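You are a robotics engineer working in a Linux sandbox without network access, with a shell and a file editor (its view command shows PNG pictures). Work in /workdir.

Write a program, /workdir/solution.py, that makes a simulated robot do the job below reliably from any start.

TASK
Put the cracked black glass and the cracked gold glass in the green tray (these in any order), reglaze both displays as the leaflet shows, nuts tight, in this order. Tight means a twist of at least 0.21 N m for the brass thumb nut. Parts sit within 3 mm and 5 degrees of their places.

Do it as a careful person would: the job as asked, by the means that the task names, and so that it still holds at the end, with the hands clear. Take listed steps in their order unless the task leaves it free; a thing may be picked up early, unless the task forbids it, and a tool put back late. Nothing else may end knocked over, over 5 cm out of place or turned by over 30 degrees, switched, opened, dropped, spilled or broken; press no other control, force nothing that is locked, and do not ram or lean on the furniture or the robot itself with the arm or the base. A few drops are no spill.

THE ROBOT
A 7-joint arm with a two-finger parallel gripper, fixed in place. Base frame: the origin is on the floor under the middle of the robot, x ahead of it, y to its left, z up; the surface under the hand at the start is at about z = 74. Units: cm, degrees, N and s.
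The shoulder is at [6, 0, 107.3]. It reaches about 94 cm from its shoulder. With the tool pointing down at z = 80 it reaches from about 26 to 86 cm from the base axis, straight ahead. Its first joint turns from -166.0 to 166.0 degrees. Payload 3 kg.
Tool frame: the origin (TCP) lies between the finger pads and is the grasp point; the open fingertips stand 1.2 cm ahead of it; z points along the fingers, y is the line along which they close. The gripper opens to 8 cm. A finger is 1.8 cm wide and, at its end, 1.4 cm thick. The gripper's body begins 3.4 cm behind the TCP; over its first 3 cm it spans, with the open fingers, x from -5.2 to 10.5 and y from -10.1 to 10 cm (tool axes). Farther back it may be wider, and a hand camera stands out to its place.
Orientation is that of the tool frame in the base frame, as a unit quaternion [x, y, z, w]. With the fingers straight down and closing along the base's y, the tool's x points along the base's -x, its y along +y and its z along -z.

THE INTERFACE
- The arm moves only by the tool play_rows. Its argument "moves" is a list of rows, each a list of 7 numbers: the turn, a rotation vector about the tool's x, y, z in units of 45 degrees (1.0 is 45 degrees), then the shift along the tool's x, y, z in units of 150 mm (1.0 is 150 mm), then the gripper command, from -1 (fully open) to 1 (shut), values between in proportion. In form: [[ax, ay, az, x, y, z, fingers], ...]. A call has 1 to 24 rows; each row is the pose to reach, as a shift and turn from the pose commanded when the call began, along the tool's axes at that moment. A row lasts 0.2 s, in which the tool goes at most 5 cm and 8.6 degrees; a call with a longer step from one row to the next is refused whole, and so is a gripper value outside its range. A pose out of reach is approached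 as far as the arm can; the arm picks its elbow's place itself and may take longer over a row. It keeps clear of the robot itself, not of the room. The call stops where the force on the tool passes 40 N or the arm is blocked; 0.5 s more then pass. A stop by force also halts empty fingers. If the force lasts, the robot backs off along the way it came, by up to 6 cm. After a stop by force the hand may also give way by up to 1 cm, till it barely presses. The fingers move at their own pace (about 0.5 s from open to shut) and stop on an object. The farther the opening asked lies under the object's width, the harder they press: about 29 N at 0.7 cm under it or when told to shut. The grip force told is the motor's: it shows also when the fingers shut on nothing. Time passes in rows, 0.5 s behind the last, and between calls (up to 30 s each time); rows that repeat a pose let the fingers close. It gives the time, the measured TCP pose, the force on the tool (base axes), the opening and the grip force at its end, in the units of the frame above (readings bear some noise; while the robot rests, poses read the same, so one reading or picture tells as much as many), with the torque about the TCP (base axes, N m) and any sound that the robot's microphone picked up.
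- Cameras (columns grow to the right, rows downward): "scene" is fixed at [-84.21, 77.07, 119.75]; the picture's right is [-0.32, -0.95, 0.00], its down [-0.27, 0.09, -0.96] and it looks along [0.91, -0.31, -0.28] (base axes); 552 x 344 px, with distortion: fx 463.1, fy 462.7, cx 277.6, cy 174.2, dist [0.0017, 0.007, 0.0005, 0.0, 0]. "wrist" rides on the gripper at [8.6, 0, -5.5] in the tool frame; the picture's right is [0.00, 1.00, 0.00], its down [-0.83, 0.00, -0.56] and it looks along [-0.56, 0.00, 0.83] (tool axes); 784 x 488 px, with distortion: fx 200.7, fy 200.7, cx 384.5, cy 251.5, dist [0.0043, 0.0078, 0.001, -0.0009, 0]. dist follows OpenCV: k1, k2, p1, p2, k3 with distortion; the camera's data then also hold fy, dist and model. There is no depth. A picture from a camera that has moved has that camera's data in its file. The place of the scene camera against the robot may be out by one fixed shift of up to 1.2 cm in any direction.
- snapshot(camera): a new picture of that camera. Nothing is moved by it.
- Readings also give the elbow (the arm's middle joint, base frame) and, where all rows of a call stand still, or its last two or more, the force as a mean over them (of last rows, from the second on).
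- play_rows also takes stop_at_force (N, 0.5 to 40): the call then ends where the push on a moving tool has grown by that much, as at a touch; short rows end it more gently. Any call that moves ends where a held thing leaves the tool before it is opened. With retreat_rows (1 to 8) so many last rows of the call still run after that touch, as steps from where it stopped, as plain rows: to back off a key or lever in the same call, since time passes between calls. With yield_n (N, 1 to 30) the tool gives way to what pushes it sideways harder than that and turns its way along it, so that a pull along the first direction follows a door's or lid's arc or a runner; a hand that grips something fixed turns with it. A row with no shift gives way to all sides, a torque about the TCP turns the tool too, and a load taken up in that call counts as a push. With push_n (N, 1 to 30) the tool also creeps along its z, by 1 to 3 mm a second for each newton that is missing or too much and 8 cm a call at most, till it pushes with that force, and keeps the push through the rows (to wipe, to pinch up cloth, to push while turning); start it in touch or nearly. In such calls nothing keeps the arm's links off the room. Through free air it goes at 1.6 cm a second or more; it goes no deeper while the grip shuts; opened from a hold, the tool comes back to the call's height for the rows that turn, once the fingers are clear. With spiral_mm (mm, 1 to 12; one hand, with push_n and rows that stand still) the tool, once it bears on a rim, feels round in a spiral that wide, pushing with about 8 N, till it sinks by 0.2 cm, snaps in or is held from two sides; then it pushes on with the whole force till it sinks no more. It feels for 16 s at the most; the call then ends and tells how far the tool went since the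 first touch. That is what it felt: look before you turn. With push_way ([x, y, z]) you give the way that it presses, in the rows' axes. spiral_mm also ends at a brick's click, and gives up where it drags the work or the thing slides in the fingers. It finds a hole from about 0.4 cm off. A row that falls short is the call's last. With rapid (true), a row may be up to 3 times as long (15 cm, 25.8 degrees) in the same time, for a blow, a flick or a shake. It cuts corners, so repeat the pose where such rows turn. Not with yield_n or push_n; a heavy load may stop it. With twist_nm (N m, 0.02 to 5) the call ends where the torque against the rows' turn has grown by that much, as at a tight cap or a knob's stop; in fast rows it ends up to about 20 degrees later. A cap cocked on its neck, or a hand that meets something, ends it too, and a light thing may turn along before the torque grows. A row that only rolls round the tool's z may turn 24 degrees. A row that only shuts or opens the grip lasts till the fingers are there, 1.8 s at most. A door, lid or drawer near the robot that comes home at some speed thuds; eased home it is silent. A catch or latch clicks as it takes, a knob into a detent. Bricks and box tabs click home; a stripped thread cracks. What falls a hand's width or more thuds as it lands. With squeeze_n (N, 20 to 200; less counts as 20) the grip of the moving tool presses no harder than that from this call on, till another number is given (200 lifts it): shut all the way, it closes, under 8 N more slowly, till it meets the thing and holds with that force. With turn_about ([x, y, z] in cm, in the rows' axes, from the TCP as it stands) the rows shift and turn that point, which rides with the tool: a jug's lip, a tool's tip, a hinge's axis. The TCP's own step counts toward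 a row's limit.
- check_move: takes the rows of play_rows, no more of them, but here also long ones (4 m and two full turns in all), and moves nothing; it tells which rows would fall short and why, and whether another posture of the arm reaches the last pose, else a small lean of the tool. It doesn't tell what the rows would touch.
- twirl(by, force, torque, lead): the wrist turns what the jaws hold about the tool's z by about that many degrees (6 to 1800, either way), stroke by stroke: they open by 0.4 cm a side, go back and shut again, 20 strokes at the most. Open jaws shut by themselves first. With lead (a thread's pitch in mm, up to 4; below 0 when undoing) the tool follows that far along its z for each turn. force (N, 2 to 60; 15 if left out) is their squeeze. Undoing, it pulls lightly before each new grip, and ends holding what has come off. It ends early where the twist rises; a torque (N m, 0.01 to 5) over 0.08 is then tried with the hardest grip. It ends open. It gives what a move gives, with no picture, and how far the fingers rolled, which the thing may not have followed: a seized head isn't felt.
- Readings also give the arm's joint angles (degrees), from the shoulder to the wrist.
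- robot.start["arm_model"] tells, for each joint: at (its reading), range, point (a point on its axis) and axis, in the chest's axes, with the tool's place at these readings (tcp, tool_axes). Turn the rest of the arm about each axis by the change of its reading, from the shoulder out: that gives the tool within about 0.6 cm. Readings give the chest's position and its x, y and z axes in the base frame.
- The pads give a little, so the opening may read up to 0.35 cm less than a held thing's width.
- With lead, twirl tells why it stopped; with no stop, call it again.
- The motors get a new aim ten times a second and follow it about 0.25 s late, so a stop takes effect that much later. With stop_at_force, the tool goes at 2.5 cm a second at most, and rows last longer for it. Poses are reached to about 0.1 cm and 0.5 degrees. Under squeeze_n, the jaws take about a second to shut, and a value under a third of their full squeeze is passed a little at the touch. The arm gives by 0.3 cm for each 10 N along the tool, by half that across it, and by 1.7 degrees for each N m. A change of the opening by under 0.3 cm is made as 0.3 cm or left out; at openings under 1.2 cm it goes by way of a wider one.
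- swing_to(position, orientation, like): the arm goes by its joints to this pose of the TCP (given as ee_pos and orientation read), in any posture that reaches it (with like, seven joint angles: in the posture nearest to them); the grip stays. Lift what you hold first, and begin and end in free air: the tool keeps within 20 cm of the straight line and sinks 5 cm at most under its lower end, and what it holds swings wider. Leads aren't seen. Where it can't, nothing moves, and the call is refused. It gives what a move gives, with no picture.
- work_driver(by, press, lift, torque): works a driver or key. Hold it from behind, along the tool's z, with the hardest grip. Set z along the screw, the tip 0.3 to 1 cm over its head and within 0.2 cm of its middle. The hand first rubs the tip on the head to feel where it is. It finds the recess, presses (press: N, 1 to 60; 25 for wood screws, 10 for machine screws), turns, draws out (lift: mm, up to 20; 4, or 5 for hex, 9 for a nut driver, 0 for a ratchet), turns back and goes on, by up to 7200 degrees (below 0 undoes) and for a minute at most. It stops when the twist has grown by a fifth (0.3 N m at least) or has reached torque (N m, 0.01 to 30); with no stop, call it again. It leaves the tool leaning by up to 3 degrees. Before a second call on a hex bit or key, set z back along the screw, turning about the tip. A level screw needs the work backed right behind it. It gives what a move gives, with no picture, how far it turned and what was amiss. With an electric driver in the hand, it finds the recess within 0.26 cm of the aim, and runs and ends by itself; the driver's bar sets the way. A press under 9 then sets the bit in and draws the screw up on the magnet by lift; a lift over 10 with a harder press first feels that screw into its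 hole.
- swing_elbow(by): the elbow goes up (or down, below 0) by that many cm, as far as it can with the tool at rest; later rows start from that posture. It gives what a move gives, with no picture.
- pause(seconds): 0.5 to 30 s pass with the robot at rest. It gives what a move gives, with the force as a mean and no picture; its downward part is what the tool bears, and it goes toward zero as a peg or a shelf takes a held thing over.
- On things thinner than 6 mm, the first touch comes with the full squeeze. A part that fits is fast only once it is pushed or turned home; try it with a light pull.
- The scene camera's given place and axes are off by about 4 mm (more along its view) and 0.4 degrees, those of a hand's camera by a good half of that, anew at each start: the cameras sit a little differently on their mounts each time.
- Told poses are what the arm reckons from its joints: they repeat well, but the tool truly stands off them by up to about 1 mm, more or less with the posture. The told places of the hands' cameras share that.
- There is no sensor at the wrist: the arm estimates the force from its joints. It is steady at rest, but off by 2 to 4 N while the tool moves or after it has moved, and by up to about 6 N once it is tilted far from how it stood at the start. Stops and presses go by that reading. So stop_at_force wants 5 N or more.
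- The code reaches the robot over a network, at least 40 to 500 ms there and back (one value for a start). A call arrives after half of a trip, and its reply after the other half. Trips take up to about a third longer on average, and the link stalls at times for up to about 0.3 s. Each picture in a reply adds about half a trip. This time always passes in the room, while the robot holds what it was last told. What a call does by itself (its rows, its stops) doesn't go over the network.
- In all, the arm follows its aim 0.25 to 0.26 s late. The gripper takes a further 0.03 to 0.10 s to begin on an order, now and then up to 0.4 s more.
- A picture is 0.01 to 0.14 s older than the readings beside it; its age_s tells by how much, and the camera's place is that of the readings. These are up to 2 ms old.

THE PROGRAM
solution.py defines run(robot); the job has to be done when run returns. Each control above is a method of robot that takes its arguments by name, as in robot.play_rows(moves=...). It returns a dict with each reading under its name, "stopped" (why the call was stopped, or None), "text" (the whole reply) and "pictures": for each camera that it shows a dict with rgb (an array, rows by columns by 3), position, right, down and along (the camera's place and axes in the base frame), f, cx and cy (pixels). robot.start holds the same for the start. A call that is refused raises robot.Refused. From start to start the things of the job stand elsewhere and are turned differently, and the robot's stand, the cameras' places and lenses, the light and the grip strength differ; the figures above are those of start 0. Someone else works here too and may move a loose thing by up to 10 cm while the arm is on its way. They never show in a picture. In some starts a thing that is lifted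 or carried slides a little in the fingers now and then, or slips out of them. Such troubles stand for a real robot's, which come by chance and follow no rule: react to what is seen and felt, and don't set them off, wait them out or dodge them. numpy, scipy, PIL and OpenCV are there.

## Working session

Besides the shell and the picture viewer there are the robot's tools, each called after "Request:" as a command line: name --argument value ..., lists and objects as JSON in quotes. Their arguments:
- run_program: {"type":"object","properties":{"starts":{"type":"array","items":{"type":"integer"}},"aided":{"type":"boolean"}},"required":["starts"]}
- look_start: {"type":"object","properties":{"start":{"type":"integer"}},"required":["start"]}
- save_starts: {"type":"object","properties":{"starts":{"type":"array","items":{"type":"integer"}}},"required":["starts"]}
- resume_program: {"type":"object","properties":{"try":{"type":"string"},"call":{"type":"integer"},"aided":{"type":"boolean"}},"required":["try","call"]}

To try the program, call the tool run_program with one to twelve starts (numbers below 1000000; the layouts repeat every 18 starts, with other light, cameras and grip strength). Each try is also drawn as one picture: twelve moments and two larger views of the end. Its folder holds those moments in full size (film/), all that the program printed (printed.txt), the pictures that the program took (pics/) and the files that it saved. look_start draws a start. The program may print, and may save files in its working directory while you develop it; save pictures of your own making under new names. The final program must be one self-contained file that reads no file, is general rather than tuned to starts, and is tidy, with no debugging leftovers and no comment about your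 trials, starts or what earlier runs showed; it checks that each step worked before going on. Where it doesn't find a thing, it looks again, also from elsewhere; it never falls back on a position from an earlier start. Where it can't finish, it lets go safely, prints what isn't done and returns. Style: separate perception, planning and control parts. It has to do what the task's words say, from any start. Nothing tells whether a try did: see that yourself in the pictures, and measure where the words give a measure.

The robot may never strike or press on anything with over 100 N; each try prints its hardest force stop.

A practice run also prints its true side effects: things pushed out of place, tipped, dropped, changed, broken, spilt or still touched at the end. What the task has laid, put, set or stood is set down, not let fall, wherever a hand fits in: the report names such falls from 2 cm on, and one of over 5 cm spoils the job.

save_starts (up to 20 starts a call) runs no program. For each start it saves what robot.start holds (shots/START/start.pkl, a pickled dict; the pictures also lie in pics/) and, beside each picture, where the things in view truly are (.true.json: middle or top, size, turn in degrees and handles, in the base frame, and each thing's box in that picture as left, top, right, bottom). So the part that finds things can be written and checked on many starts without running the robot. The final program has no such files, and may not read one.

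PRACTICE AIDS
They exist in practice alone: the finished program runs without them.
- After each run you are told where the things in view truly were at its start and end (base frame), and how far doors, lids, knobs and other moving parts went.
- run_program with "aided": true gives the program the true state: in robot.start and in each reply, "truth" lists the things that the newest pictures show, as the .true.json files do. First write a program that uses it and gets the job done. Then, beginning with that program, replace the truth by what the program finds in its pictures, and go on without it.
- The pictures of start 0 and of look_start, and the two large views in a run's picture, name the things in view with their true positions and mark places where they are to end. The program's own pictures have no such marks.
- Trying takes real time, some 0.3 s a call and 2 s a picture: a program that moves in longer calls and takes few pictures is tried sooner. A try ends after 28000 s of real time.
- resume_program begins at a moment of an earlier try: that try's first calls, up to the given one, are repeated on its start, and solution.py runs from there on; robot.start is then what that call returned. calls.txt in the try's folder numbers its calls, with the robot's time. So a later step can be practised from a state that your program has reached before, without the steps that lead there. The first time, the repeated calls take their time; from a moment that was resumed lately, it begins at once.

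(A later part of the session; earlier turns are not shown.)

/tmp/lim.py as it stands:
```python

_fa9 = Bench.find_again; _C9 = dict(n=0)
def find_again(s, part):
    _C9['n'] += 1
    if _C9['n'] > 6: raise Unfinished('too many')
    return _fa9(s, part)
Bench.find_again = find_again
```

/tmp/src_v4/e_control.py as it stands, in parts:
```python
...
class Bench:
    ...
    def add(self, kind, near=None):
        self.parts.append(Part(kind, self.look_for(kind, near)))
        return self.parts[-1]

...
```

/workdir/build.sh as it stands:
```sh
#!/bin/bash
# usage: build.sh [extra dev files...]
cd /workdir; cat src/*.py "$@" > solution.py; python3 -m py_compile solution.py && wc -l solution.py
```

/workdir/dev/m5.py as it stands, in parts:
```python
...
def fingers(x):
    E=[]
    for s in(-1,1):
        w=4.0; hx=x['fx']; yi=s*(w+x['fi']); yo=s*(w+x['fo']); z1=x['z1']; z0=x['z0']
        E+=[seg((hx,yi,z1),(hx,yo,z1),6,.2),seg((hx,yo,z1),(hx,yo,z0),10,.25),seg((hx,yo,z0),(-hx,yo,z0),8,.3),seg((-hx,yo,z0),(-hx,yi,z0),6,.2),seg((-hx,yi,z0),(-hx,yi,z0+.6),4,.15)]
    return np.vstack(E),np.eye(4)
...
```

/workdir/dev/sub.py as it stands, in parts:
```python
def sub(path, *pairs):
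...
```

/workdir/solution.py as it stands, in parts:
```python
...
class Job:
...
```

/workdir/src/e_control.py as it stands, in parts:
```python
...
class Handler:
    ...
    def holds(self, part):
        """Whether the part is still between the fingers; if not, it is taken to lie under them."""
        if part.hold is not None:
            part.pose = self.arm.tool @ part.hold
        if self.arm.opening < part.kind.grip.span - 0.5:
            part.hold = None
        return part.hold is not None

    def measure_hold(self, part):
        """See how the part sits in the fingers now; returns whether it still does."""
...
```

View /workdir/runs/064_start510/film.png

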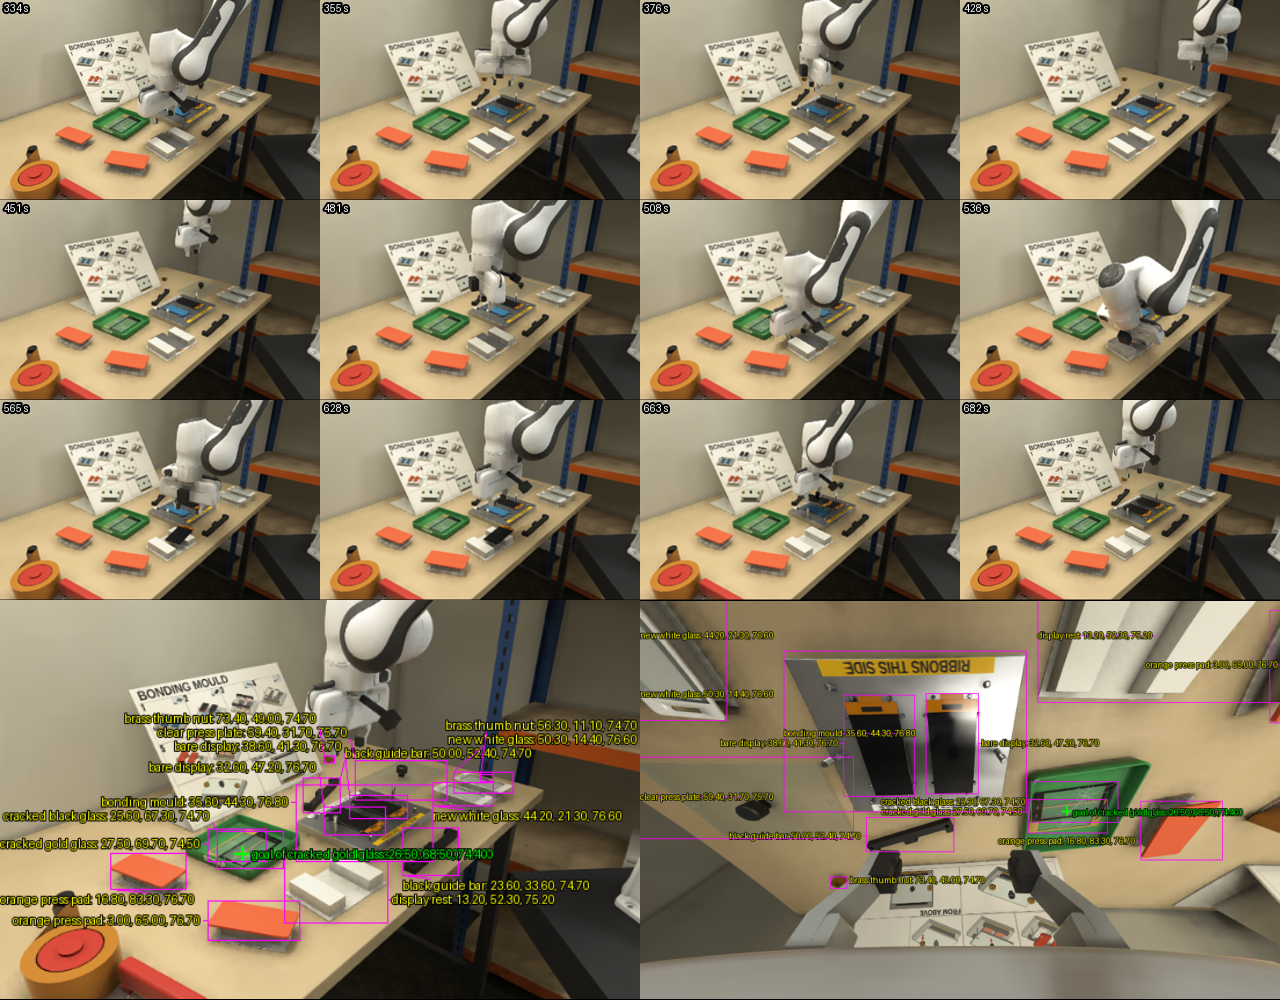

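```bash
cd /workdir && rm -rf /tmp/src_v7b && cp -r src /tmp/src_v7b && YAW=0 OLD=1 python3 dev/mk2.py 048_start503 6 1 /tmp/lim.py
```

```text
1979 solution.py
['tray', 'glass', 'glass', 'pad', 'pad', 'glass', 'display', 'bar', 'bar', 'nut', 'nut', 'plate', 'glass', 'display'] 6 2
```

Request:
resume_program --try "048_start503" --call 265

```text
start 503: the program ran to its end; ended at 765 s after 148 calls; force stops 0; side effects: none; picture: runs/065_start503/film.png
truly, at the start (base frame, cm): cracked black glass middle [14.9, 58.5, 76.8], turned -42.0 degrees; scrap top [31.6, 67.1, 74.4], turned -45.0 degrees; cracked gold glass middle [21.7, 52.3, 76.8], turned -42.0 degrees; bare display middle [13.8, 57.3, 76.6], turned -42.0 degrees; new white glass middle [48.6, 24.2, 76.6], turned -45.0 degrees; orange press pad middle [6.1, 64.1, 76.7], turned -53.0 degrees; black guide bar middle [57.3, 54.0, 74.7], turned -68.0 degrees; bare display middle [20.6, 51.2, 76.6], turned -42.0 degrees; new white glass middle [55.2, 17.7, 76.6], turned -45.0 degrees; orange press pad middle [24.9, 81.3, 76.7], turned -32.0 degrees; black guide bar middle [35.1, 32.1, 74.7], turned 136.0 degrees; clear press plate middle [68.6, 33.0, 75.7], turned 90.0 degrees; brass thumb nut middle [42.8, 15.5, 74.7], turned 99.0 degrees; brass thumb nut middle [62.3, 10.6, 74.7], turned 27.0 degrees; new glass rest middle [51.9, 20.9, 75.2], turned -45.0 degrees; bonding mould middle [42.7, 44.3, 76.8], turned -45.0 degrees
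truly, at the end (base frame, cm): cracked black glass middle [30.6, 68.2, 74.7], turned -45.0 degrees; scrap top [31.6, 67.1, 74.4], turned -45.0 degrees; cracked gold glass middle [32.8, 66.1, 74.5], turned -45.0 degrees; bare display middle [39.8, 47.3, 76.7], turned -45.0 degrees; new white glass middle [45.7, 41.3, 76.9], turned -45.0 degrees; orange press pad middle [6.1, 64.1, 76.7], turned -53.0 degrees; black guide bar middle [47.3, 48.8, 76.7], turned -45.0 degrees; bare display middle [45.8, 41.3, 76.7], turned -45.0 degrees; new white glass middle [55.2, 17.7, 76.6], turned -45.0 degrees; orange press pad middle [24.9, 81.3, 76.7], turned -32.0 degrees; black guide bar middle [38.2, 39.7, 76.7], turned 135.0 degrees; clear press plate middle [68.6, 33.0, 75.7], turned 90.0 degrees; brass thumb nut middle [42.8, 15.5, 74.7], turned 99.0 degrees; brass thumb nut middle [62.3, 10.6, 74.7], turned 27.0 degrees; bonding mould middle [42.7, 44.3, 76.8], turned -45.0 degrees; new glass rest middle [51.9, 20.9, 75.2], turned -45.0 degrees
Stopped: enough. Not done: lay the new glasses; lay the press pads; set the press plate over the studs; put the nuts on the studs; tighten the nuts.
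```

```bash
cd /workdir && cat runs/065_start503/trace.txt | cut -c1-220
```

```text
start
  LOOK_FOR new white glass #1
   found (13.66 -8.02 -0.83 y-2.5 t0.5,20.8) m0.83 NEW_GLASS
   taken as FLIPPED_GLASS (13.66 -8.02 -0.72 y-2.5 t0.5,20.8)
  locate bonding mould
  #15 locate       (-0.02 -0.01 -0.04 y0.0 t-0.0,0.0) m0.62 moved 0.04/0.1
   same
  drag plan True cpu 9
  SHOVE #15 (13.73 -8.03 0.67 y165.0 t-0.0,-0.0) by [-0.48 -8.99]
  #18 refresh_x    (13.69 -8.01 -0.75 y-2.4 t0.3,19.5) m0.63 moved 0.05/1.4
  #20 STOP lower<_lower<shove: in row 15: the force on the tool changed by as much as was ask F=[-0.3, -1.8, 3.0] w=2.16
  pedestals (18.34 -10.03 0.50 y0.0 t0.0,0.0)
  put_back holding=False
  LOOK_FOR new white glass #26
   found (13.30 -15.20 -1.87 y-0.5 t-0.1,-3.2) m0.80 FLIPPED_GLASS
   taken as FLIPPED_GLASS (13.30 -15.20 -1.87 y-0.5 t-0.1,-3.2)
  #39 refresh_x    (13.29 -15.20 -1.87 y-0.4 t0.0,-3.0) m0.79 moved 0.00/0.2
  grasp h90 [ 0.04 -3.7  -0.07] lean 0 open 6.7
  #44 STOP lower<_lower<pick: in row 11: the force on the tool changed by as much as was ask F=[2.2, -1.4, 2.2] w=6.76
  #45 refresh_x    (13.30 -15.21 -1.86 y-0.4 t-0.0,-3.1) m0.83 moved 0.01/0.1
  #47 STOP lift<pick<make_ready: in row 2: the held thing left the tool; the commanded pose is  F=[0.5, -1.2, 1.1] w=4.99
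  put_back holding=False
  LOOK_FOR new white glass #47
   found (13.12 -15.15 -1.86 y-0.8 t0.1,-2.9) m0.79 FLIPPED_GLASS
   taken as FLIPPED_GLASS (13.12 -15.15 -1.86 y-0.8 t0.1,-2.9)
  #61 refresh_x    (13.09 -15.11 -1.85 y-0.7 t-0.5,-2.8) m0.86 moved 0.05/0.6
  grasp h-90 [ 0.03 -2.   -0.08] lean 0 open 7.2
  #64 STOP lower<_lower<pick: in row 12: the force on the tool changed by as much as was ask F=[-0.1, -2.1, 2.5] w=7.2
  #65 refresh_x    (13.09 -15.10 -1.86 y-0.7 t-0.2,-2.9) m0.88 moved 0.01/0.3
  #67 STOP lift<pick<make_ready: in row 2: the held thing left the tool; the commanded pose is  F=[-0.1, -1.8, 2.1] w=4.99
  put_back holding=False
  LOOK_FOR new white glass #67
   found (12.96 -15.13 -2.08 y-0.4 t0.2,0.4) m0.74 FLIPPED_GLASS
   taken as FLIPPED_GLASS (12.96 -15.13 -2.08 y-0.4 t0.2,0.4)
  #81 refresh_x    (12.97 -15.14 -2.02 y-0.3 t-0.0,-0.2) m0.79 moved 0.06/0.7
  grasp h90 [-0.01 -2.   -0.08] lean 0 open 7.2
  #85 refresh_x    (12.97 -15.14 -2.02 y-0.4 t-0.1,0.2) m0.84 moved 0.01/0.4
  TURN_OVER #87 FLIPPED_GLASS (-20.48 -10.58 0.50 y-27.1 t0.0,0.0)
  #88 measure_hold (12.96 -15.17 -1.05 y-0.4 t0.1,0.1) m0.91 moved 0.02/0.2 hold[-1.95 -0.01  1.21]
  #93 refresh_x    (-20.42 -10.54 0.47 y-27.3 t-0.0,0.0) m0.97 moved 0.05/0.0
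  put_back holding=False
  LOOK_FOR new white glass #109
   found (-20.41 -11.17 0.48 y155.5 t-0.3,0.1) m0.97 FLIPPED_GLASS
   taken as NEW_GLASS (-20.41 -11.17 0.50 y155.5 t-0.0,0.0)
new white glass at (-20.41 -11.17 0.50 y155.5 t-0.0,0.0) t=713.9 #120
  #123 refresh      (-20.41 -11.12 0.49 y155.5 t0.1,0.0) m0.93 moved 0.05/0.1
  grasp h90 [-0.   2.  -0.2] lean 0 open 7.2
  #128 refresh      (-20.40 -11.12 0.49 y155.4 t0.1,0.0) m0.89 moved 0.02/0.2
  #134 measure_hold (4.24 -0.09 3.48 y0.7 t-0.0,0.7) m0.86 moved 0.06/0.9 hold[ 2.05 -0.04  0.91]
  #137 measure_hold (4.22 0.08 1.78 y0.3 t-0.1,0.3) m0.95 moved 0.00/0.3 hold[ 2.05 -0.04  0.92]
  #142 measure_hold (4.20 0.02 0.86 y0.1 t0.1,-0.0) m0.97 moved 0.02/0.1 hold[ 2.03 -0.04  0.91]
  #145 check        (4.19 0.01 0.78 y0.2 t0.4,-0.2) m0.98 moved 0.01/0.4
  put_back holding=False
real 252s cpu 39s pictures 46
```

```bash
cd /workdir && grep -l "" runs/*/solution.py >/dev/null; for r in runs/0[3-5]*_start308 runs/0[3-5]*_start124; do echo $r $(grep -o "_N = dict([^)]*)" $r/solution.py) $(grep -o "yaw_of(s.bench.mould)[^;]*;" $r/solution.py) $(grep -c "Job.sides = " $r/solution.py) $(grep -c TURN_OVER $r/trace.txt); done; OLD=1 python3 dev/mk2.py 031_start308 11 1 /tmp/lim.py
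```

```text
runs/031_start308 0 0
runs/037_start308 _N = dict(done=11, more=2, n=0) 0 0
runs/038_start308 _N = dict(done=11, more=2, n=0) 0 1
runs/046_start308 _N = dict(done=11, more=2, n=0) 0 1
runs/041_start124 _N = dict(done=4, more=1, n=0) 0 0
runs/043_start124 _N = dict(done=4, more=1, n=0) 0 0
runs/044_start124 _N = dict(done=4, more=1, n=0) 0 0
runs/045_start124 _N = dict(done=4, more=1, n=0) 0 0
1979 solution.py
['tray', 'glass', 'glass', 'pad', 'pad', 'glass', 'display', 'bar', 'bar', 'nut', 'nut', 'plate', 'glass', 'display'] 6 2
```

Request:
resume_program --try "031_start308" --call 367

```text
start 308: the program ran to its end; ended at 757 s after 93 calls; force stops 0; side effects: none; picture: runs/066_start308/film.png
truly, at the start (base frame, cm): cracked black glass middle [6.7, 49.7, 76.8], turned -34.0 degrees; scrap top [27.3, 62.1, 74.4], turned -156.0 degrees; cracked gold glass middle [14.2, 44.5, 76.8], turned -34.0 degrees; bare display middle [5.8, 48.4, 76.6], turned -34.0 degrees; new white glass middle [39.5, 15.4, 76.6], turned -53.0 degrees; orange press pad middle [0.5, 56.5, 76.7], turned -42.0 degrees; black guide bar middle [47.3, 49.5, 74.7], turned -81.0 degrees; bare display middle [13.3, 43.2, 76.6], turned -34.0 degrees; new white glass middle [45.0, 8.1, 76.6], turned -53.0 degrees; orange press pad middle [13.2, 71.5, 76.7], turned -37.0 degrees; black guide bar middle [20.4, 30.3, 74.7], turned -16.0 degrees; clear press plate middle [66.1, 25.9, 75.7], turned 150.0 degrees; brass thumb nut middle [57.7, 16.3, 74.7], turned -131.0 degrees; brass thumb nut middle [50.9, 21.1, 74.7], turned 175.0 degrees; new glass rest middle [42.3, 11.8, 75.2], turned -53.0 degrees; bonding mould middle [35.6, 37.2, 76.8],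 turned -45.0 degrees
truly, at the end (base frame, cm): cracked black glass middle [25.9, 61.5, 74.7], turned 24.0 degrees; scrap top [27.3, 62.1, 74.4], turned -156.0 degrees; cracked gold glass middle [28.7, 62.7, 74.5], turned 24.0 degrees; new white glass middle [38.7, 34.2, 76.9], turned -45.0 degrees; orange press pad middle [38.7, 34.2, 77.2], turned -45.0 degrees; black guide bar middle [40.2, 41.8, 76.7], turned -45.0 degrees; new white glass middle [32.8, 40.1, 76.9], turned -45.0 degrees; orange press pad middle [32.7, 40.2, 77.2], turned -45.0 degrees; black guide bar middle [31.1, 32.6, 76.7], turned 135.0 degrees; clear press plate middle [35.6, 37.3, 79.2], turned 135.0 degrees; brass thumb nut middle [57.7, 16.3, 74.7], turned -131.0 degrees; brass thumb nut middle [42.6, 30.3, 79.8], turned -151.0 degrees; bonding mould middle [35.6, 37.2, 76.8], turned -45.0 degrees; new glass rest middle [42.2, 11.8, 75.2], turned -53.0 degrees; leaflet middle [61.4, 60.7, 87.3], turned -44.0 degrees; green tray middle [27.3, 62.1, 75.2], turned -156.0 degrees
Stopped: enough. Not done: put the nuts on the studs; tighten the nuts.
```

```bash
cd /workdir && cat runs/066_start308/trace.txt | cut -c1-220; OLD=1 python3 dev/mk2.py 029_start124 4 1 /tmp/lim.py
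```

```text
start
  LOOK_FOR brass thumb nut #1
   found (21.91 -3.85 -2.07 y3.8 t-0.6,0.6) m0.93 FLIPPED_NUT
   taken as FLIPPED_NUT (21.91 -3.85 -2.00 y3.8 t-0.0,0.0)
  locate bonding mould
  #18 locate       (0.00 0.01 -0.05 y0.1 t0.1,-0.0) m0.67 moved 0.05/0.2
   same
  #21 refresh      (21.61 -3.84 -2.00 y4.4 t-0.0,-0.0) m0.33 moved 0.30/0.6
  #21 refresh_x    (21.87 -3.81 -2.01 y4.7 t-0.0,0.0) m1.00 moved 0.06/0.9
  grasp h0 [-0.  -0.   0.3] lean 0 open 4.3
  #27 refresh      (21.41 -3.87 -2.03 y4.6 t0.0,0.0) m0.36 moved 0.47/0.1
  #27 refresh_x    (21.87 -3.81 -2.00 y6.4 t0.0,0.0) m0.85 moved 0.01/1.7
  TURN_OVER #29 FLIPPED_NUT (27.23 -13.85 0.50 y82.4 t0.0,0.0)
  #30 measure_hold (21.89 -3.84 -1.00 y6.7 t-0.3,-0.9) m0.76 moved 0.03/1.0 hold[-0.03 -0.    1.52]
  #32 STOP lower<_lower<set_down: in row 18: the force on the tool changed by as much as was ask F=[-0.9, -0.2, -0.1] w=2.86
  #35 refresh      (27.27 -14.17 0.50 y82.4 t0.0,-0.0) m0.33 moved 0.34/0.2
  #35 refresh_x    (27.23 -13.92 0.48 y82.6 t-0.0,0.0) m1.00 moved 0.09/0.1
  put_back holding=False
  LOOK_FOR brass thumb nut #54
   found (27.35 -13.92 0.43 y4.3 t-2.4,-4.2) m0.84 NUT
   taken as NUT (27.35 -13.92 0.50 y4.3 t-0.0,-0.0)
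brass thumb nut at (27.35 -13.92 0.50 y4.3 t-0.0,-0.0) t=708.8 #64
  #66 refresh      (27.22 -13.83 0.49 y2.9 t0.0,0.0) m0.89 moved 0.16/1.4
  #66 refresh_x    (27.57 -14.01 0.52 y4.0 t-0.0,-0.0) m0.50 moved 0.24/0.3
  grasp h-30 [-0.    0.    0.25] lean 0 open 4.3
  #72 refresh      (27.21 -13.82 0.52 y1.5 t-0.0,-0.0) m0.90 moved 0.02/1.4
  #72 refresh_x    (27.60 -13.96 0.53 y2.2 t-0.0,-0.0) m0.39 moved 0.40/0.7
  #76 measure_hold (9.77 -0.00 5.66 y119.5 t0.1,0.2) m0.97 moved 0.01/0.5 hold[-0.    0.    1.43]
  #79 measure_hold (9.77 -0.02 4.01 y119.3 t0.1,0.3) m0.97 moved 0.01/0.6 hold[-0.    0.    1.43]
  #83 STOP lower<_lower<place: in row 5: the force on the tool changed by as much as was aske F=[-1.2, -1.9, -1.4] w=2.88
  #84 measure_hold (9.79 -0.06 3.02 y120.1 t0.2,0.7) m0.93 moved 0.03/0.8 hold[0.01 0.   1.45]
  #87 check        (9.79 0.06 2.95 y120.0 t0.1,0.1) m1.00 moved 0.24/0.5
  locate bonding mould
  #91 locate       (0.01 0.01 -0.03 y0.0 t0.1,-0.0) m0.72 moved 0.03/0.1
   same
  put_back holding=False
real 124s cpu 11s pictures 26
1979 solution.py
['tray', 'glass', 'glass', 'pad', 'pad', 'glass', 'display', 'bar', 'bar', 'nut', 'nut', 'plate', 'glass', 'display'] 6 2
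```

```bash
cd /workdir && cut -c1-200 runs/045_start124/trace.txt | head -40; grep -n "AT_TOOL" runs/045_start124/solution.py | cut -c1-50,2000- | tail -2;  grep -n "if AT_TOOL" runs/045_start124/solution.py; grep -n -i "guide bar" runs/029_start124/trace.txt | head
```

```text
start
  LOOK_FOR black guide bar #1
   found (3.66 -12.22 -0.76 y14.8 t89.3,0.4) m0.87 up=True TRUTH (3.91 -12.80 -0.82 y-165.2 ) tilt 90
  locate bonding mould
  #15 locate       (0.00 -0.01 -0.03 y-0.0 t0.0,0.0) m0.83 moved 0.04/0.0 err[-0.06 -0.07]
   same
  #17 refresh      (3.79 -12.36 -0.93 y18.0 t88.7,-2.8) m0.17 moved 0.25/2.4 err[ 7.22 -0.  ]
  LOOK_FOR black guide bar #17
   found (-1.56 -16.83 -0.82 y14.5 t89.0,0.9) m0.84 up=True TRUTH (-1.34 -17.45 -0.82 y-165.2 ) tilt 90
  #29 refresh      (-1.54 -16.73 -0.85 y15.0 t90.5,0.1) m1.00 moved 0.11/1.6 err[0.36 0.66]
  TIP #29 (-1.31 -17.77 0.87 y105.1 t0.0,-12.0) (-2.03 -15.09 1.66 y105.1 t-0.0,43.0)
  LOOK_FOR black guide bar #37
   found (-2.13 -15.23 -2.02 y22.4 t-1.5,0.2) m0.94 up=True TRUTH (-2.11 -15.11 -1.32 y-158.2 ) tilt 0
black guide bar at (-2.13 -15.23 -2.02 y22.4 t-1.5,0.2) t=335.2 #47
  #51 refresh      (-2.16 -15.23 -2.01 y22.4 t-0.0,-0.0) m0.90 moved 0.03/0.0 err[-0.12 -0.05]
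  grasp h180 [-0.   -0.    0.26] lean 0 open 3.8
  #57 refresh      (-2.16 -15.23 -2.03 y22.3 t-0.0,-0.1) m0.84 moved 0.03/0.1 err[-0.12 -0.05]
  #61 measure_hold (0.03 -6.46 3.22 y-0.0 t-0.8,0.2) m0.72 moved 0.04/1.1 err[-0.08 -0.07] hold[-0.02  0.02  1.44]
  #64 measure_hold (0.03 -6.37 1.42 y-0.0 t-0.2,0.2) m0.76 moved 0.03/0.3 err[-0.12 -0.01] hold[-0.02  0.03  1.47]
  #69 measure_hold (0.02 -6.37 0.63 y-0.1 t0.4,-0.3) m0.70 moved 0.01/0.4 err[-0.03  0.  ] hold[-0.01  0.02  1.48]
  #72 check        (0.07 -6.38 -0.02 y-0.2 t-0.3,-0.4) m0.74 moved 0.06/0.7 err[-0.   -0.04]
  put_back holding=False
real 166s cpu 39s pictures 27
1836:_B = pickle.loads(base64.b64decode("gASVyhAAA2UKF2UKEc/5Kp6UyLzgkc/6G6TMp2IvUcAAAAAAAAAAEdALEfivJyhUWVdlChHv+hukzKdiL1HP+SqelMi84JHAAAAAAAAAABHQEh/ev43p/RlXZQoRwAAAAAAAAAARwAAAAAAAAAARz/wAAAAAAAAR0BTIVpI97SmZV2UKEcAAAAAAAAAAEcAAAAAAAAAAEcAAAAAAAAAAEc/8AAAAAAAAGVlXZQoXZQoRz/koG2oE/Y3Rz/odw/EYW8ZRwAAAAAAAAAAR0AgeBElfaqnZV2UKEe/6HcPxGFvGUc/5KBtqBP2N0cAAAAAAAAAAEdATAfJU/cZ72VdlChHAAAAAAAAAABHAAAAAAAAAABHP+////////9HQFMhWkj3tKZlXZQoRwAAAAAAAAAARwAAAAAAAAAARwAAAAAAAAAARz/wAAAAAAAAZWVljAVwYXJ0c5RdlCiMCmdyZWVuIHRyYXmUXZQoXZQoRz/nSXEns45ORz/l8rmoPw0WRwAAAAAAAAAAR0A5C9HbI5F3ZV2UKEe/5fK5qD8NFkc/50lxJ7OOTkcAAAAAAAAAAEdAUWqd+/lZp2VdlChHAAAAAAAAAABHAAAAAAAAAABHP/AAAAAAAABHQFKBWkj3tKZlXZQoRwAAAAAAAAAARwAAAAAAAAAARwAAAAAAAAAARz/wAAAAAAAAZWWGlIwPbmV3IHdoaXRlIGdsYXNzlF2UKF2UKEc/63Q+l18RlEc/4HCjnbcgF0cAAAAAAAAAAEdASEiTJUw8HmVdlChHv+Bwo523IBdHP+t0PpdfEZRHAAAAAAAAAABHQDBMkOkdBkplXZQoRwAAAAAAAAAARwAAAAAAAAAARz/wAAAAAAAAR0BTIVpI97SmZV2UKEcAAAAAAAAAAEcAAAAAAAAAAEcAAAAAAAAAAEc/8AAAAAAAAGVlhpRoRF2UKF2UKEc/63B9zfsTFEc/4Hbmd6l/7UcAAAAAAAAAAEdARFjv8xiwEmVdlChHv+B25nepf+1HP+twfc37ExRHAAAAAAAAAABHQDUEpGjMzXxlXZQoRwAAAAAAAAAARwAAAAAAAAAARz/wAAAAAAAAR0BTIVpI97SmZV2UKEcAAAAAAAAAAEcAAAAAAAAAAEcAAAAAAAAAAEc/8AAAAAAAAGVlhpSMEG9yYW5nZSBwcmVzcyBwYWSUXZQoXZQoRz/p0KflGfiqRz/i6OwyDWMbRwAAAAAAAAAAR7/f4dxOa5zKZV2UKEe/4ujsMg1jG0c/6dCn5Rn4qkcAAAAAAAAAAEdATuq/Q7+Vf2VdlChHAAAAAAAAAABHAAAAAAAAAABHP/AAAAAAAABHQFMhWkj3tKZlXZQoRwAAAAAAAAAARwAAAAAAAAAARwAAAAAAAAAARz/wAAAAAAAAZWWGlGhRXZQoXZQoR7/Vf/D6TYlHR7/uI+0t+n19RwAAAAAAAAAAR0AiU2aO/BW6ZV2UKEc/7iPtLfp9fUe/1X/w+k2JR0cAAAAAAAAAAEdAUs4HnQ3jM2VdlChHAAAAAAAAAABHAAAAAAAAAABHP/AAAAAAAABHQFMhWkj3tKZlXZQoRwAAAAAAAAAARwAAAAAAAAAARwAAAAAAAAAARz/wAAAAAAAAZWWGlIwSY3JhY2tlZCBnb2xkIGdsYXNzlF2UKF2UKEc/5Kp6UyLzgkc/6G6TMp2IvUcAAAAAAAAAAEdALrlX20X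7ymVdlChHv+hukzKdiL1HP+SqelMi84JHAAAAAAAAAABHQEkDvg0Yh6RlXZQoRwAAAAAAAAAARwAAAAAAAAAARz/wAAAAAAAAR0BTLicVxIFzZV2UKEcAAAAAAAAAAEcAAAAAAAAAAEcAAAAAAAAAAEc/8AAAAAAAAGVlhpSMDGJhcmUgZGlzcGxheZRdlChdlChHP+SqelMi84JHP+hukzKdiL1HAAAAAAAAAABHQCxH4rycoVFlXZQoR7/obpMynYi9Rz/kqnpTIvOCRwAAAAAAAAAAR0BIf3r+N6f0ZV2UKEcAAAAAAAAAAEcAAAAAAAAAAEc/8AAAAAAAAEdAUyFaSPe0pmVdlChHAAAAAAAAAABHAAAAAAAAAABHAAAAAAAAAABHP/AAAAAAAABlZYaUjA9ibGFjayBndWlkZSBiYXKUXZQoXZQoRz/oqThIvUYYRz/kZFsw1iZZRwAAAAAAAAAAR0A81OGQoZpfZV2UKEe/5GRbMNYmWUc/6Kk4SL1GGEcAAAAAAAAAAEdAQB+wBYZu/WVdlChHAAAAAAAAAABHAAAAAAAAAABHP/AAAAAAAABHQFKBWkj3tKZlXZQoRwAAAAAAAAAARwAAAAAAAAAARwAAAAAAAAAARz/wAAAAAAAAZWWGlGhsXZQoXZQoRz/Uui8V/twnRz/uRntSknM3RwAAAAAAAAAAR0BIqPX2HkKGZV2UKEe/7kZ7UpJzN0c/1LovFf7cJ0cAAAAAAAAAAEdATCjv+dx9qWVdlChHAAAAAAAAAABHAAAAAAAAAABHP/AAAAAAAABHQFKBWkj3tKZlXZQoRwAAAAAAAAAARwAAAAAAAAAARwAAAAAAAAAARz/wAAAAAAAAZWWGlIwPYnJhc3MgdGh1bWIgbnV0lF2UKF2UKEc/7ebioXSmzEc/1srtf9h530cAAAAAAAAAAEdATHYUNeBFlmVdlChHv9bK7X/Yed9HP+3m4qF0psxHAAAAAAAAAABHQCqVwOetZotlXZQoRwAAAAAAAAAARwAAAAAAAAAARz/wAAAAAAAAR0BSgVpI97SmZV2UKEcAAAAAAAAAAEcAAAAAAAAAAEcAAAAAAAAAAEc/8AAAAAAAAGVlhpRoeV2UKF2UKEc/6OyvU59BwEc/5BGtTY5+hkcAAAAAAAAAAEdASkbeiIzclmVdlChHv+QRrU2OfoZHP+jsr1OfQcBHAAAAAAAAAABHQCIUSiD0CrdlXZQoRwAAAAAAAAAARwAAAAAAAAAARz/wAAAAAAAAR0BSgVpI97SmZV2UKEcAAAAAAAAAAEcAAAAAAAAAAEcAAAAAAAAAAEc/8AAAAAAAAGVlhpSMEWNsZWFyIHByZXNzIHBsYXRllF2UKF2UKEe/5waInMr1eke/5jjg3QY1REcAAAAAAAAAAEdATo1wpzFuCGVdlChHP+Y44N0GNURHv+cGiJzK9XpHAAAAAAAAAABHQD+SE33C+K1lXZQoRwAAAAAAAAAARwAAAAAAAAAARz/wAAAAAAAAR0BSgVpI97SmZV2UKEcAAAAAAAAAAEcAAAAAAAAAAEcAAAAAAAAAAEc/8AAAAAAAAGVlhpSME2NyYWNrZWQgYmxhY2sgZ2xhc3OUXZQoXZQoRz/koG2oE/Y3Rz/odw/EYW8ZRwAAAAAAAAAAR0Ai6l+F7c9dZV2UKEe/6HcPxGFvGUc/5KBtqBP2N0cAAAAAAAAAAEdATIvMEcRmfWVdlChHAAAAAAAAAABHAAAAAAAAAABHP+////////9HQFMuJxXEgXNlXZQoRwAAAAAAAAAARwAAAAAAAAAARwAAAAAAAAAARz/wAAAAAAAAZWWGlGhlXZQoXZQoRz/koG2oE/Y3Rz/odw/EYW8ZRwAAAAAAAAAAR0AgeBElfaqnZV2UKEe/6HcPxGFvGUc/5KBtqBP2N0cAAAAAAAAAAEdATAfJU/cZ72VdlChHAAAAAAAAAABHAAAAAAAAAABHP+////////9HQFMhWkj3tKZlXZQoRwAAAAAAAAAARwAAAAAAAAAARwAAAAAAAAAARz/wAAAAAAAAZWWGlGV1Lg=="));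 _N = dict(done=4, more=1, n=0); AT_TOOL = True
1854:        if AT_TOOL: part.pose = pose(*s.arm.t
1854:        if AT_TOOL: part.pose = pose(*s.arm.tool[:3, 3], yaw_of(part.pose))
44:black guide bar at (3.68 -13.24 -2.00 y5.2 t-0.0,0.0) t=202.9 #130
50:  LOOK_FOR black guide bar #142
55:  LOOK_FOR black guide bar #149
61:  LOOK_FOR black guide bar #163
67:  LOOK_FOR black guide bar #179
```

Request:
resume_program --try "029_start124" --call 142

```text
start 124: the program ran to its end; ended at 448 s after 93 calls; force stops 0; side effects: none; picture: runs/067_start124/film.png
truly, at the start (base frame, cm): cracked black glass middle [9.5, 57.2, 76.8], turned -50.0 degrees; scrap top [25.1, 69.7, 74.4], turned -43.0 degrees; cracked gold glass middle [15.4, 50.1, 76.8], turned -50.0 degrees; bare display middle [8.3, 56.2, 76.6], turned -50.0 degrees; new white glass middle [40.8, 21.0, 76.6], turned -31.0 degrees; orange press pad middle [-0.4, 61.9, 76.7], turned -36.0 degrees; black guide bar middle [49.5, 56.4, 74.7], turned 109.0 degrees; bare display middle [14.2, 49.1, 76.6], turned -50.0 degrees; new white glass middle [48.7, 16.3, 76.6], turned -31.0 degrees; orange press pad middle [9.3, 75.3, 76.7], turned -71.0 degrees; black guide bar middle [28.9, 32.3, 74.7], turned 140.0 degrees; clear press plate middle [61.4, 31.6, 75.7], turned -45.0 degrees; brass thumb nut middle [57.0, 13.2, 74.7], turned -40.0 degrees; brass thumb nut middle [52.6, 9.0, 74.7], turned 116.0 degrees; new glass rest middle [44.7, 18.6, 75.2], turned -31.0 degrees; bonding mould middle [35.6, 44.3, 76.8], turned -45.0 degrees
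truly, at the end (base frame, cm): cracked black glass middle [24.2, 70.8, 74.7], turned -43.0 degrees; scrap top [25.1, 69.7, 74.4], turned -43.0 degrees; cracked gold glass middle [26.4, 68.8, 74.5], turned -43.0 degrees; bare display middle [32.6, 47.3, 76.7], turned -45.0 degrees; new white glass middle [40.8, 21.0, 76.6], turned -31.0 degrees; orange press pad middle [-0.4, 61.9, 76.7], turned -36.0 degrees; black guide bar middle [49.5, 56.4, 74.7], turned 109.0 degrees; bare display middle [38.6, 41.3, 76.7], turned -45.0 degrees; new white glass middle [48.7, 16.3, 76.6], turned -31.0 degrees; orange press pad middle [9.3, 75.3, 76.7], turned -71.0 degrees; black guide bar middle [31.1, 39.8, 76.7], turned 135.0 degrees; clear press plate middle [61.4, 31.6, 75.7], turned -45.0 degrees; brass thumb nut middle [57.0, 13.2, 74.7], turned -40.0 degrees; brass thumb nut middle [52.6, 9.0, 74.7], turned 116.0 degrees; bonding mould middle [35.6, 44.3, 76.8], turned -45.0 degrees; display rest middle [11.2, 52.7, 75.2], turned -50.0 degrees
Stopped: enough. Not done: set the guide bars on their dowels; lay the new glasses; lay the press pads; set the press plate over the studs; put the nuts on the studs; tighten the nuts.
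```

```bash
cd /workdir && cat runs/067_start124/trace.txt | cut -c1-220
```

```text
start
  LOOK_FOR black guide bar #1
   found (3.85 -12.91 -2.01 y15.1 t-0.4,0.3) m0.90 TEETH_UP
   taken as TEETH_UP (3.85 -12.91 -2.00 y15.1 t-0.0,0.0)
  locate bonding mould
  #15 locate       (0.02 0.01 -0.03 y0.1 t-0.0,-0.1) m0.87 moved 0.04/0.1
   same
  #18 refresh_x    (3.63 -13.01 -2.00 y17.1 t-0.0,0.0) m0.13 moved 0.24/2.0
  grasp NONE
  put_back holding=False
  LOOK_FOR black guide bar #18
   found (-1.34 -17.49 -2.03 y15.0 t-0.0,0.0) m0.90 TEETH_UP
   taken as TEETH_UP (-1.34 -17.49 -2.00 y15.0 t-0.0,0.0)
  #32 refresh_x    (-1.37 -17.51 -1.99 y15.0 t-0.0,0.0) m0.50 moved 0.04/0.1
  grasp h180 [ 0.  -0.   0.8] lean 0 open 2.8
  #38 refresh_x    (-1.36 -17.50 -1.97 y15.0 t-0.0,0.0) m0.49 moved 0.03/0.1
  TURN_OVER #40 TEETH_UP (-18.54 -11.71 0.50 y-34.9 t0.0,0.0)
  #41 measure_hold (-1.28 -17.57 -0.59 y14.8 t-2.3,-0.9) m0.64 moved 0.33/2.5 hold[0.04 0.12 1.69]
  #43 STOP lower<_lower<set_down: in row 16: the force on the tool changed by as much as was ask F=[0.9, -0.3, 1.2] w=1.44
  #46 refresh_x    (-18.54 -11.70 0.78 y-35.8 t-0.9,-0.3) m0.80 moved 0.12/1.4
  #47 STOP travel<go_to<turn_over: in row 14: the arm was blocked (arm near the robot's body); th F=[1.6, 0.9, 0.3] w=3.44
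  #55 STOP lower<_lower<turn_over: in row 7: the force on the tool changed by as much as was aske F=[2.1, 0.3, 1.6] w=2.36
  put_back holding=False
  LOOK_FOR black guide bar #57
   found (-18.79 -12.16 0.52 y-37.3 t-0.5,-0.2) m0.90 BAR
   taken as BAR (-18.79 -12.16 0.50 y-37.3 t-0.0,-0.0)
black guide bar at (-18.79 -12.16 0.50 y-37.3 t-0.0,-0.0) t=397.5 #67
  #69 refresh      (-18.82 -12.15 0.44 y-37.3 t-0.0,-0.1) m0.82 moved 0.07/0.1
  grasp h180 [-0.    0.    0.25] lean 0 open 3.8
  #75 refresh      (-18.81 -12.13 0.44 y-37.3 t-0.0,-0.1) m0.81 moved 0.07/0.1
  #79 measure_hold (-0.05 -6.40 3.18 y-0.1 t-0.8,-0.2) m0.70 moved 0.05/0.8 hold[-0.    0.02  1.37]
  #82 measure_hold (0.01 -6.40 1.38 y-0.2 t-0.4,0.3) m0.76 moved 0.06/0.4 hold[-0.04  0.03  1.41]
  #87 measure_hold (-0.06 -6.42 0.66 y-0.2 t0.6,-0.0) m0.69 moved 0.01/0.4 hold[-0.04  0.02  1.42]
  #90 check        (-0.03 -6.42 -0.02 y-0.0 t-0.1,-0.3) m0.73 moved 0.04/0.8
  put_back holding=False
real 186s cpu 61s pictures 30
```

```bash
cd /workdir && rm -rf /tmp/src_v7c && cp -r src /tmp/src_v7c && ./build.sh && awk 'length>120{print FILENAME": "FNR}' solution.py; python3 -m pyflakes solution.py 2>&1 | head; python3 - <<'EOF'
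import ast,re,collections
s=open('/workdir/solution.py').read(); t=ast.parse(s)
names=set()
for n in ast.walk(t):
    if isinstance(n,(ast.FunctionDef,ast.ClassDef)): names.add(n.name)
    elif isinstance(n,ast.Name) and isinstance(n.ctx,ast.Store): names.add(n.id)
    elif isinstance(n,ast.alias): names.add(n.asname or n.name)
print([n for n in sorted(names) if len(re.findall(r'\b'+n+r'\b',s))<2])
EOF
grep -n -i -E "start [0-9]|trial|run [0-9]|debug|open\(|pickle|truth" solution.py; ls runs/058_start600; head -12 runs/058_start600/calls.txt | cut -c1-250; grep -h -o -i "left the tool\|stopped.\{0,60\}" runs/058_start6*/calls.txt | sort | uniq -c | sort -rn | head
```

```text
1846 solution.py
python3.13: No module named pyflakes
['__post_init__', 'run']
528:        def errors(trial):
529:            frame = pivot @ motion(trial) @ lever @ kind.drawing
584:        def errors(trial):
585:            frame = apply(trial)
586:            return np.concatenate([misfit(p, frame, m) for p, m in zip(pictures, matches)] + [trial[4:]])
calls.txt
film
film.png
pics
printed.txt
solution.py
1 0.1 s snapshot
2 1.9 s play_rows
3 5.1 s play_rows
4 5.2 s snapshot
5 9.4 s play_rows
6 9.5 s snapshot
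7 11.9 s play_rows
8 11.9 s snapshot
9 16.1 s play_rows
10 16.2 s snapshot
11 18.6 s play_rows
12 18.6 s snapshot
```

```bash
cd /workdir && cat > /tmp/e.py <<'EOF'
exec(open('/workdir/dev/sub.py').read())
sub('src/e_control.py',
('''        if self.arm.opening < part.kind.grip.span - 0.5:
            part.hold = None
        return part.hold is not None
''','''            if self.arm.opening < part.kind.grip.span - 0.5:
                print(f"The {part.kind.name} has slipped from the fingers.")
                part.hold = None
        return part.hold is not None
'''))
s=open('/workdir/src/c_perception.py').read().replace('trial','candidate'); open('/workdir/src/c_perception.py','w').write(s)
EOF
python3 /tmp/e.py && ./build.sh && awk 'length>120{print FILENAME": "FNR}' solution.py; grep -n candidate solution.py; python3 -c "import ast;ast.parse(open('/workdir/solution.py').read())"; rm -rf /tmp/src_v7 && cp -r src /tmp/src_v7; df -h /workdir | tail -1
```

```text
1847 solution.py
528:        def errors(candidate):
529:            frame = pivot @ motion(candidate) @ lever @ kind.drawing
584:        def errors(candidate):
585:            frame = apply(candidate)
586:            return np.concatenate([misfit(p, frame, m) for p, m in zip(pictures, matches)] + [candidate[4:]])
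/dev/vda        252G  9.6G   72G  12% /
```

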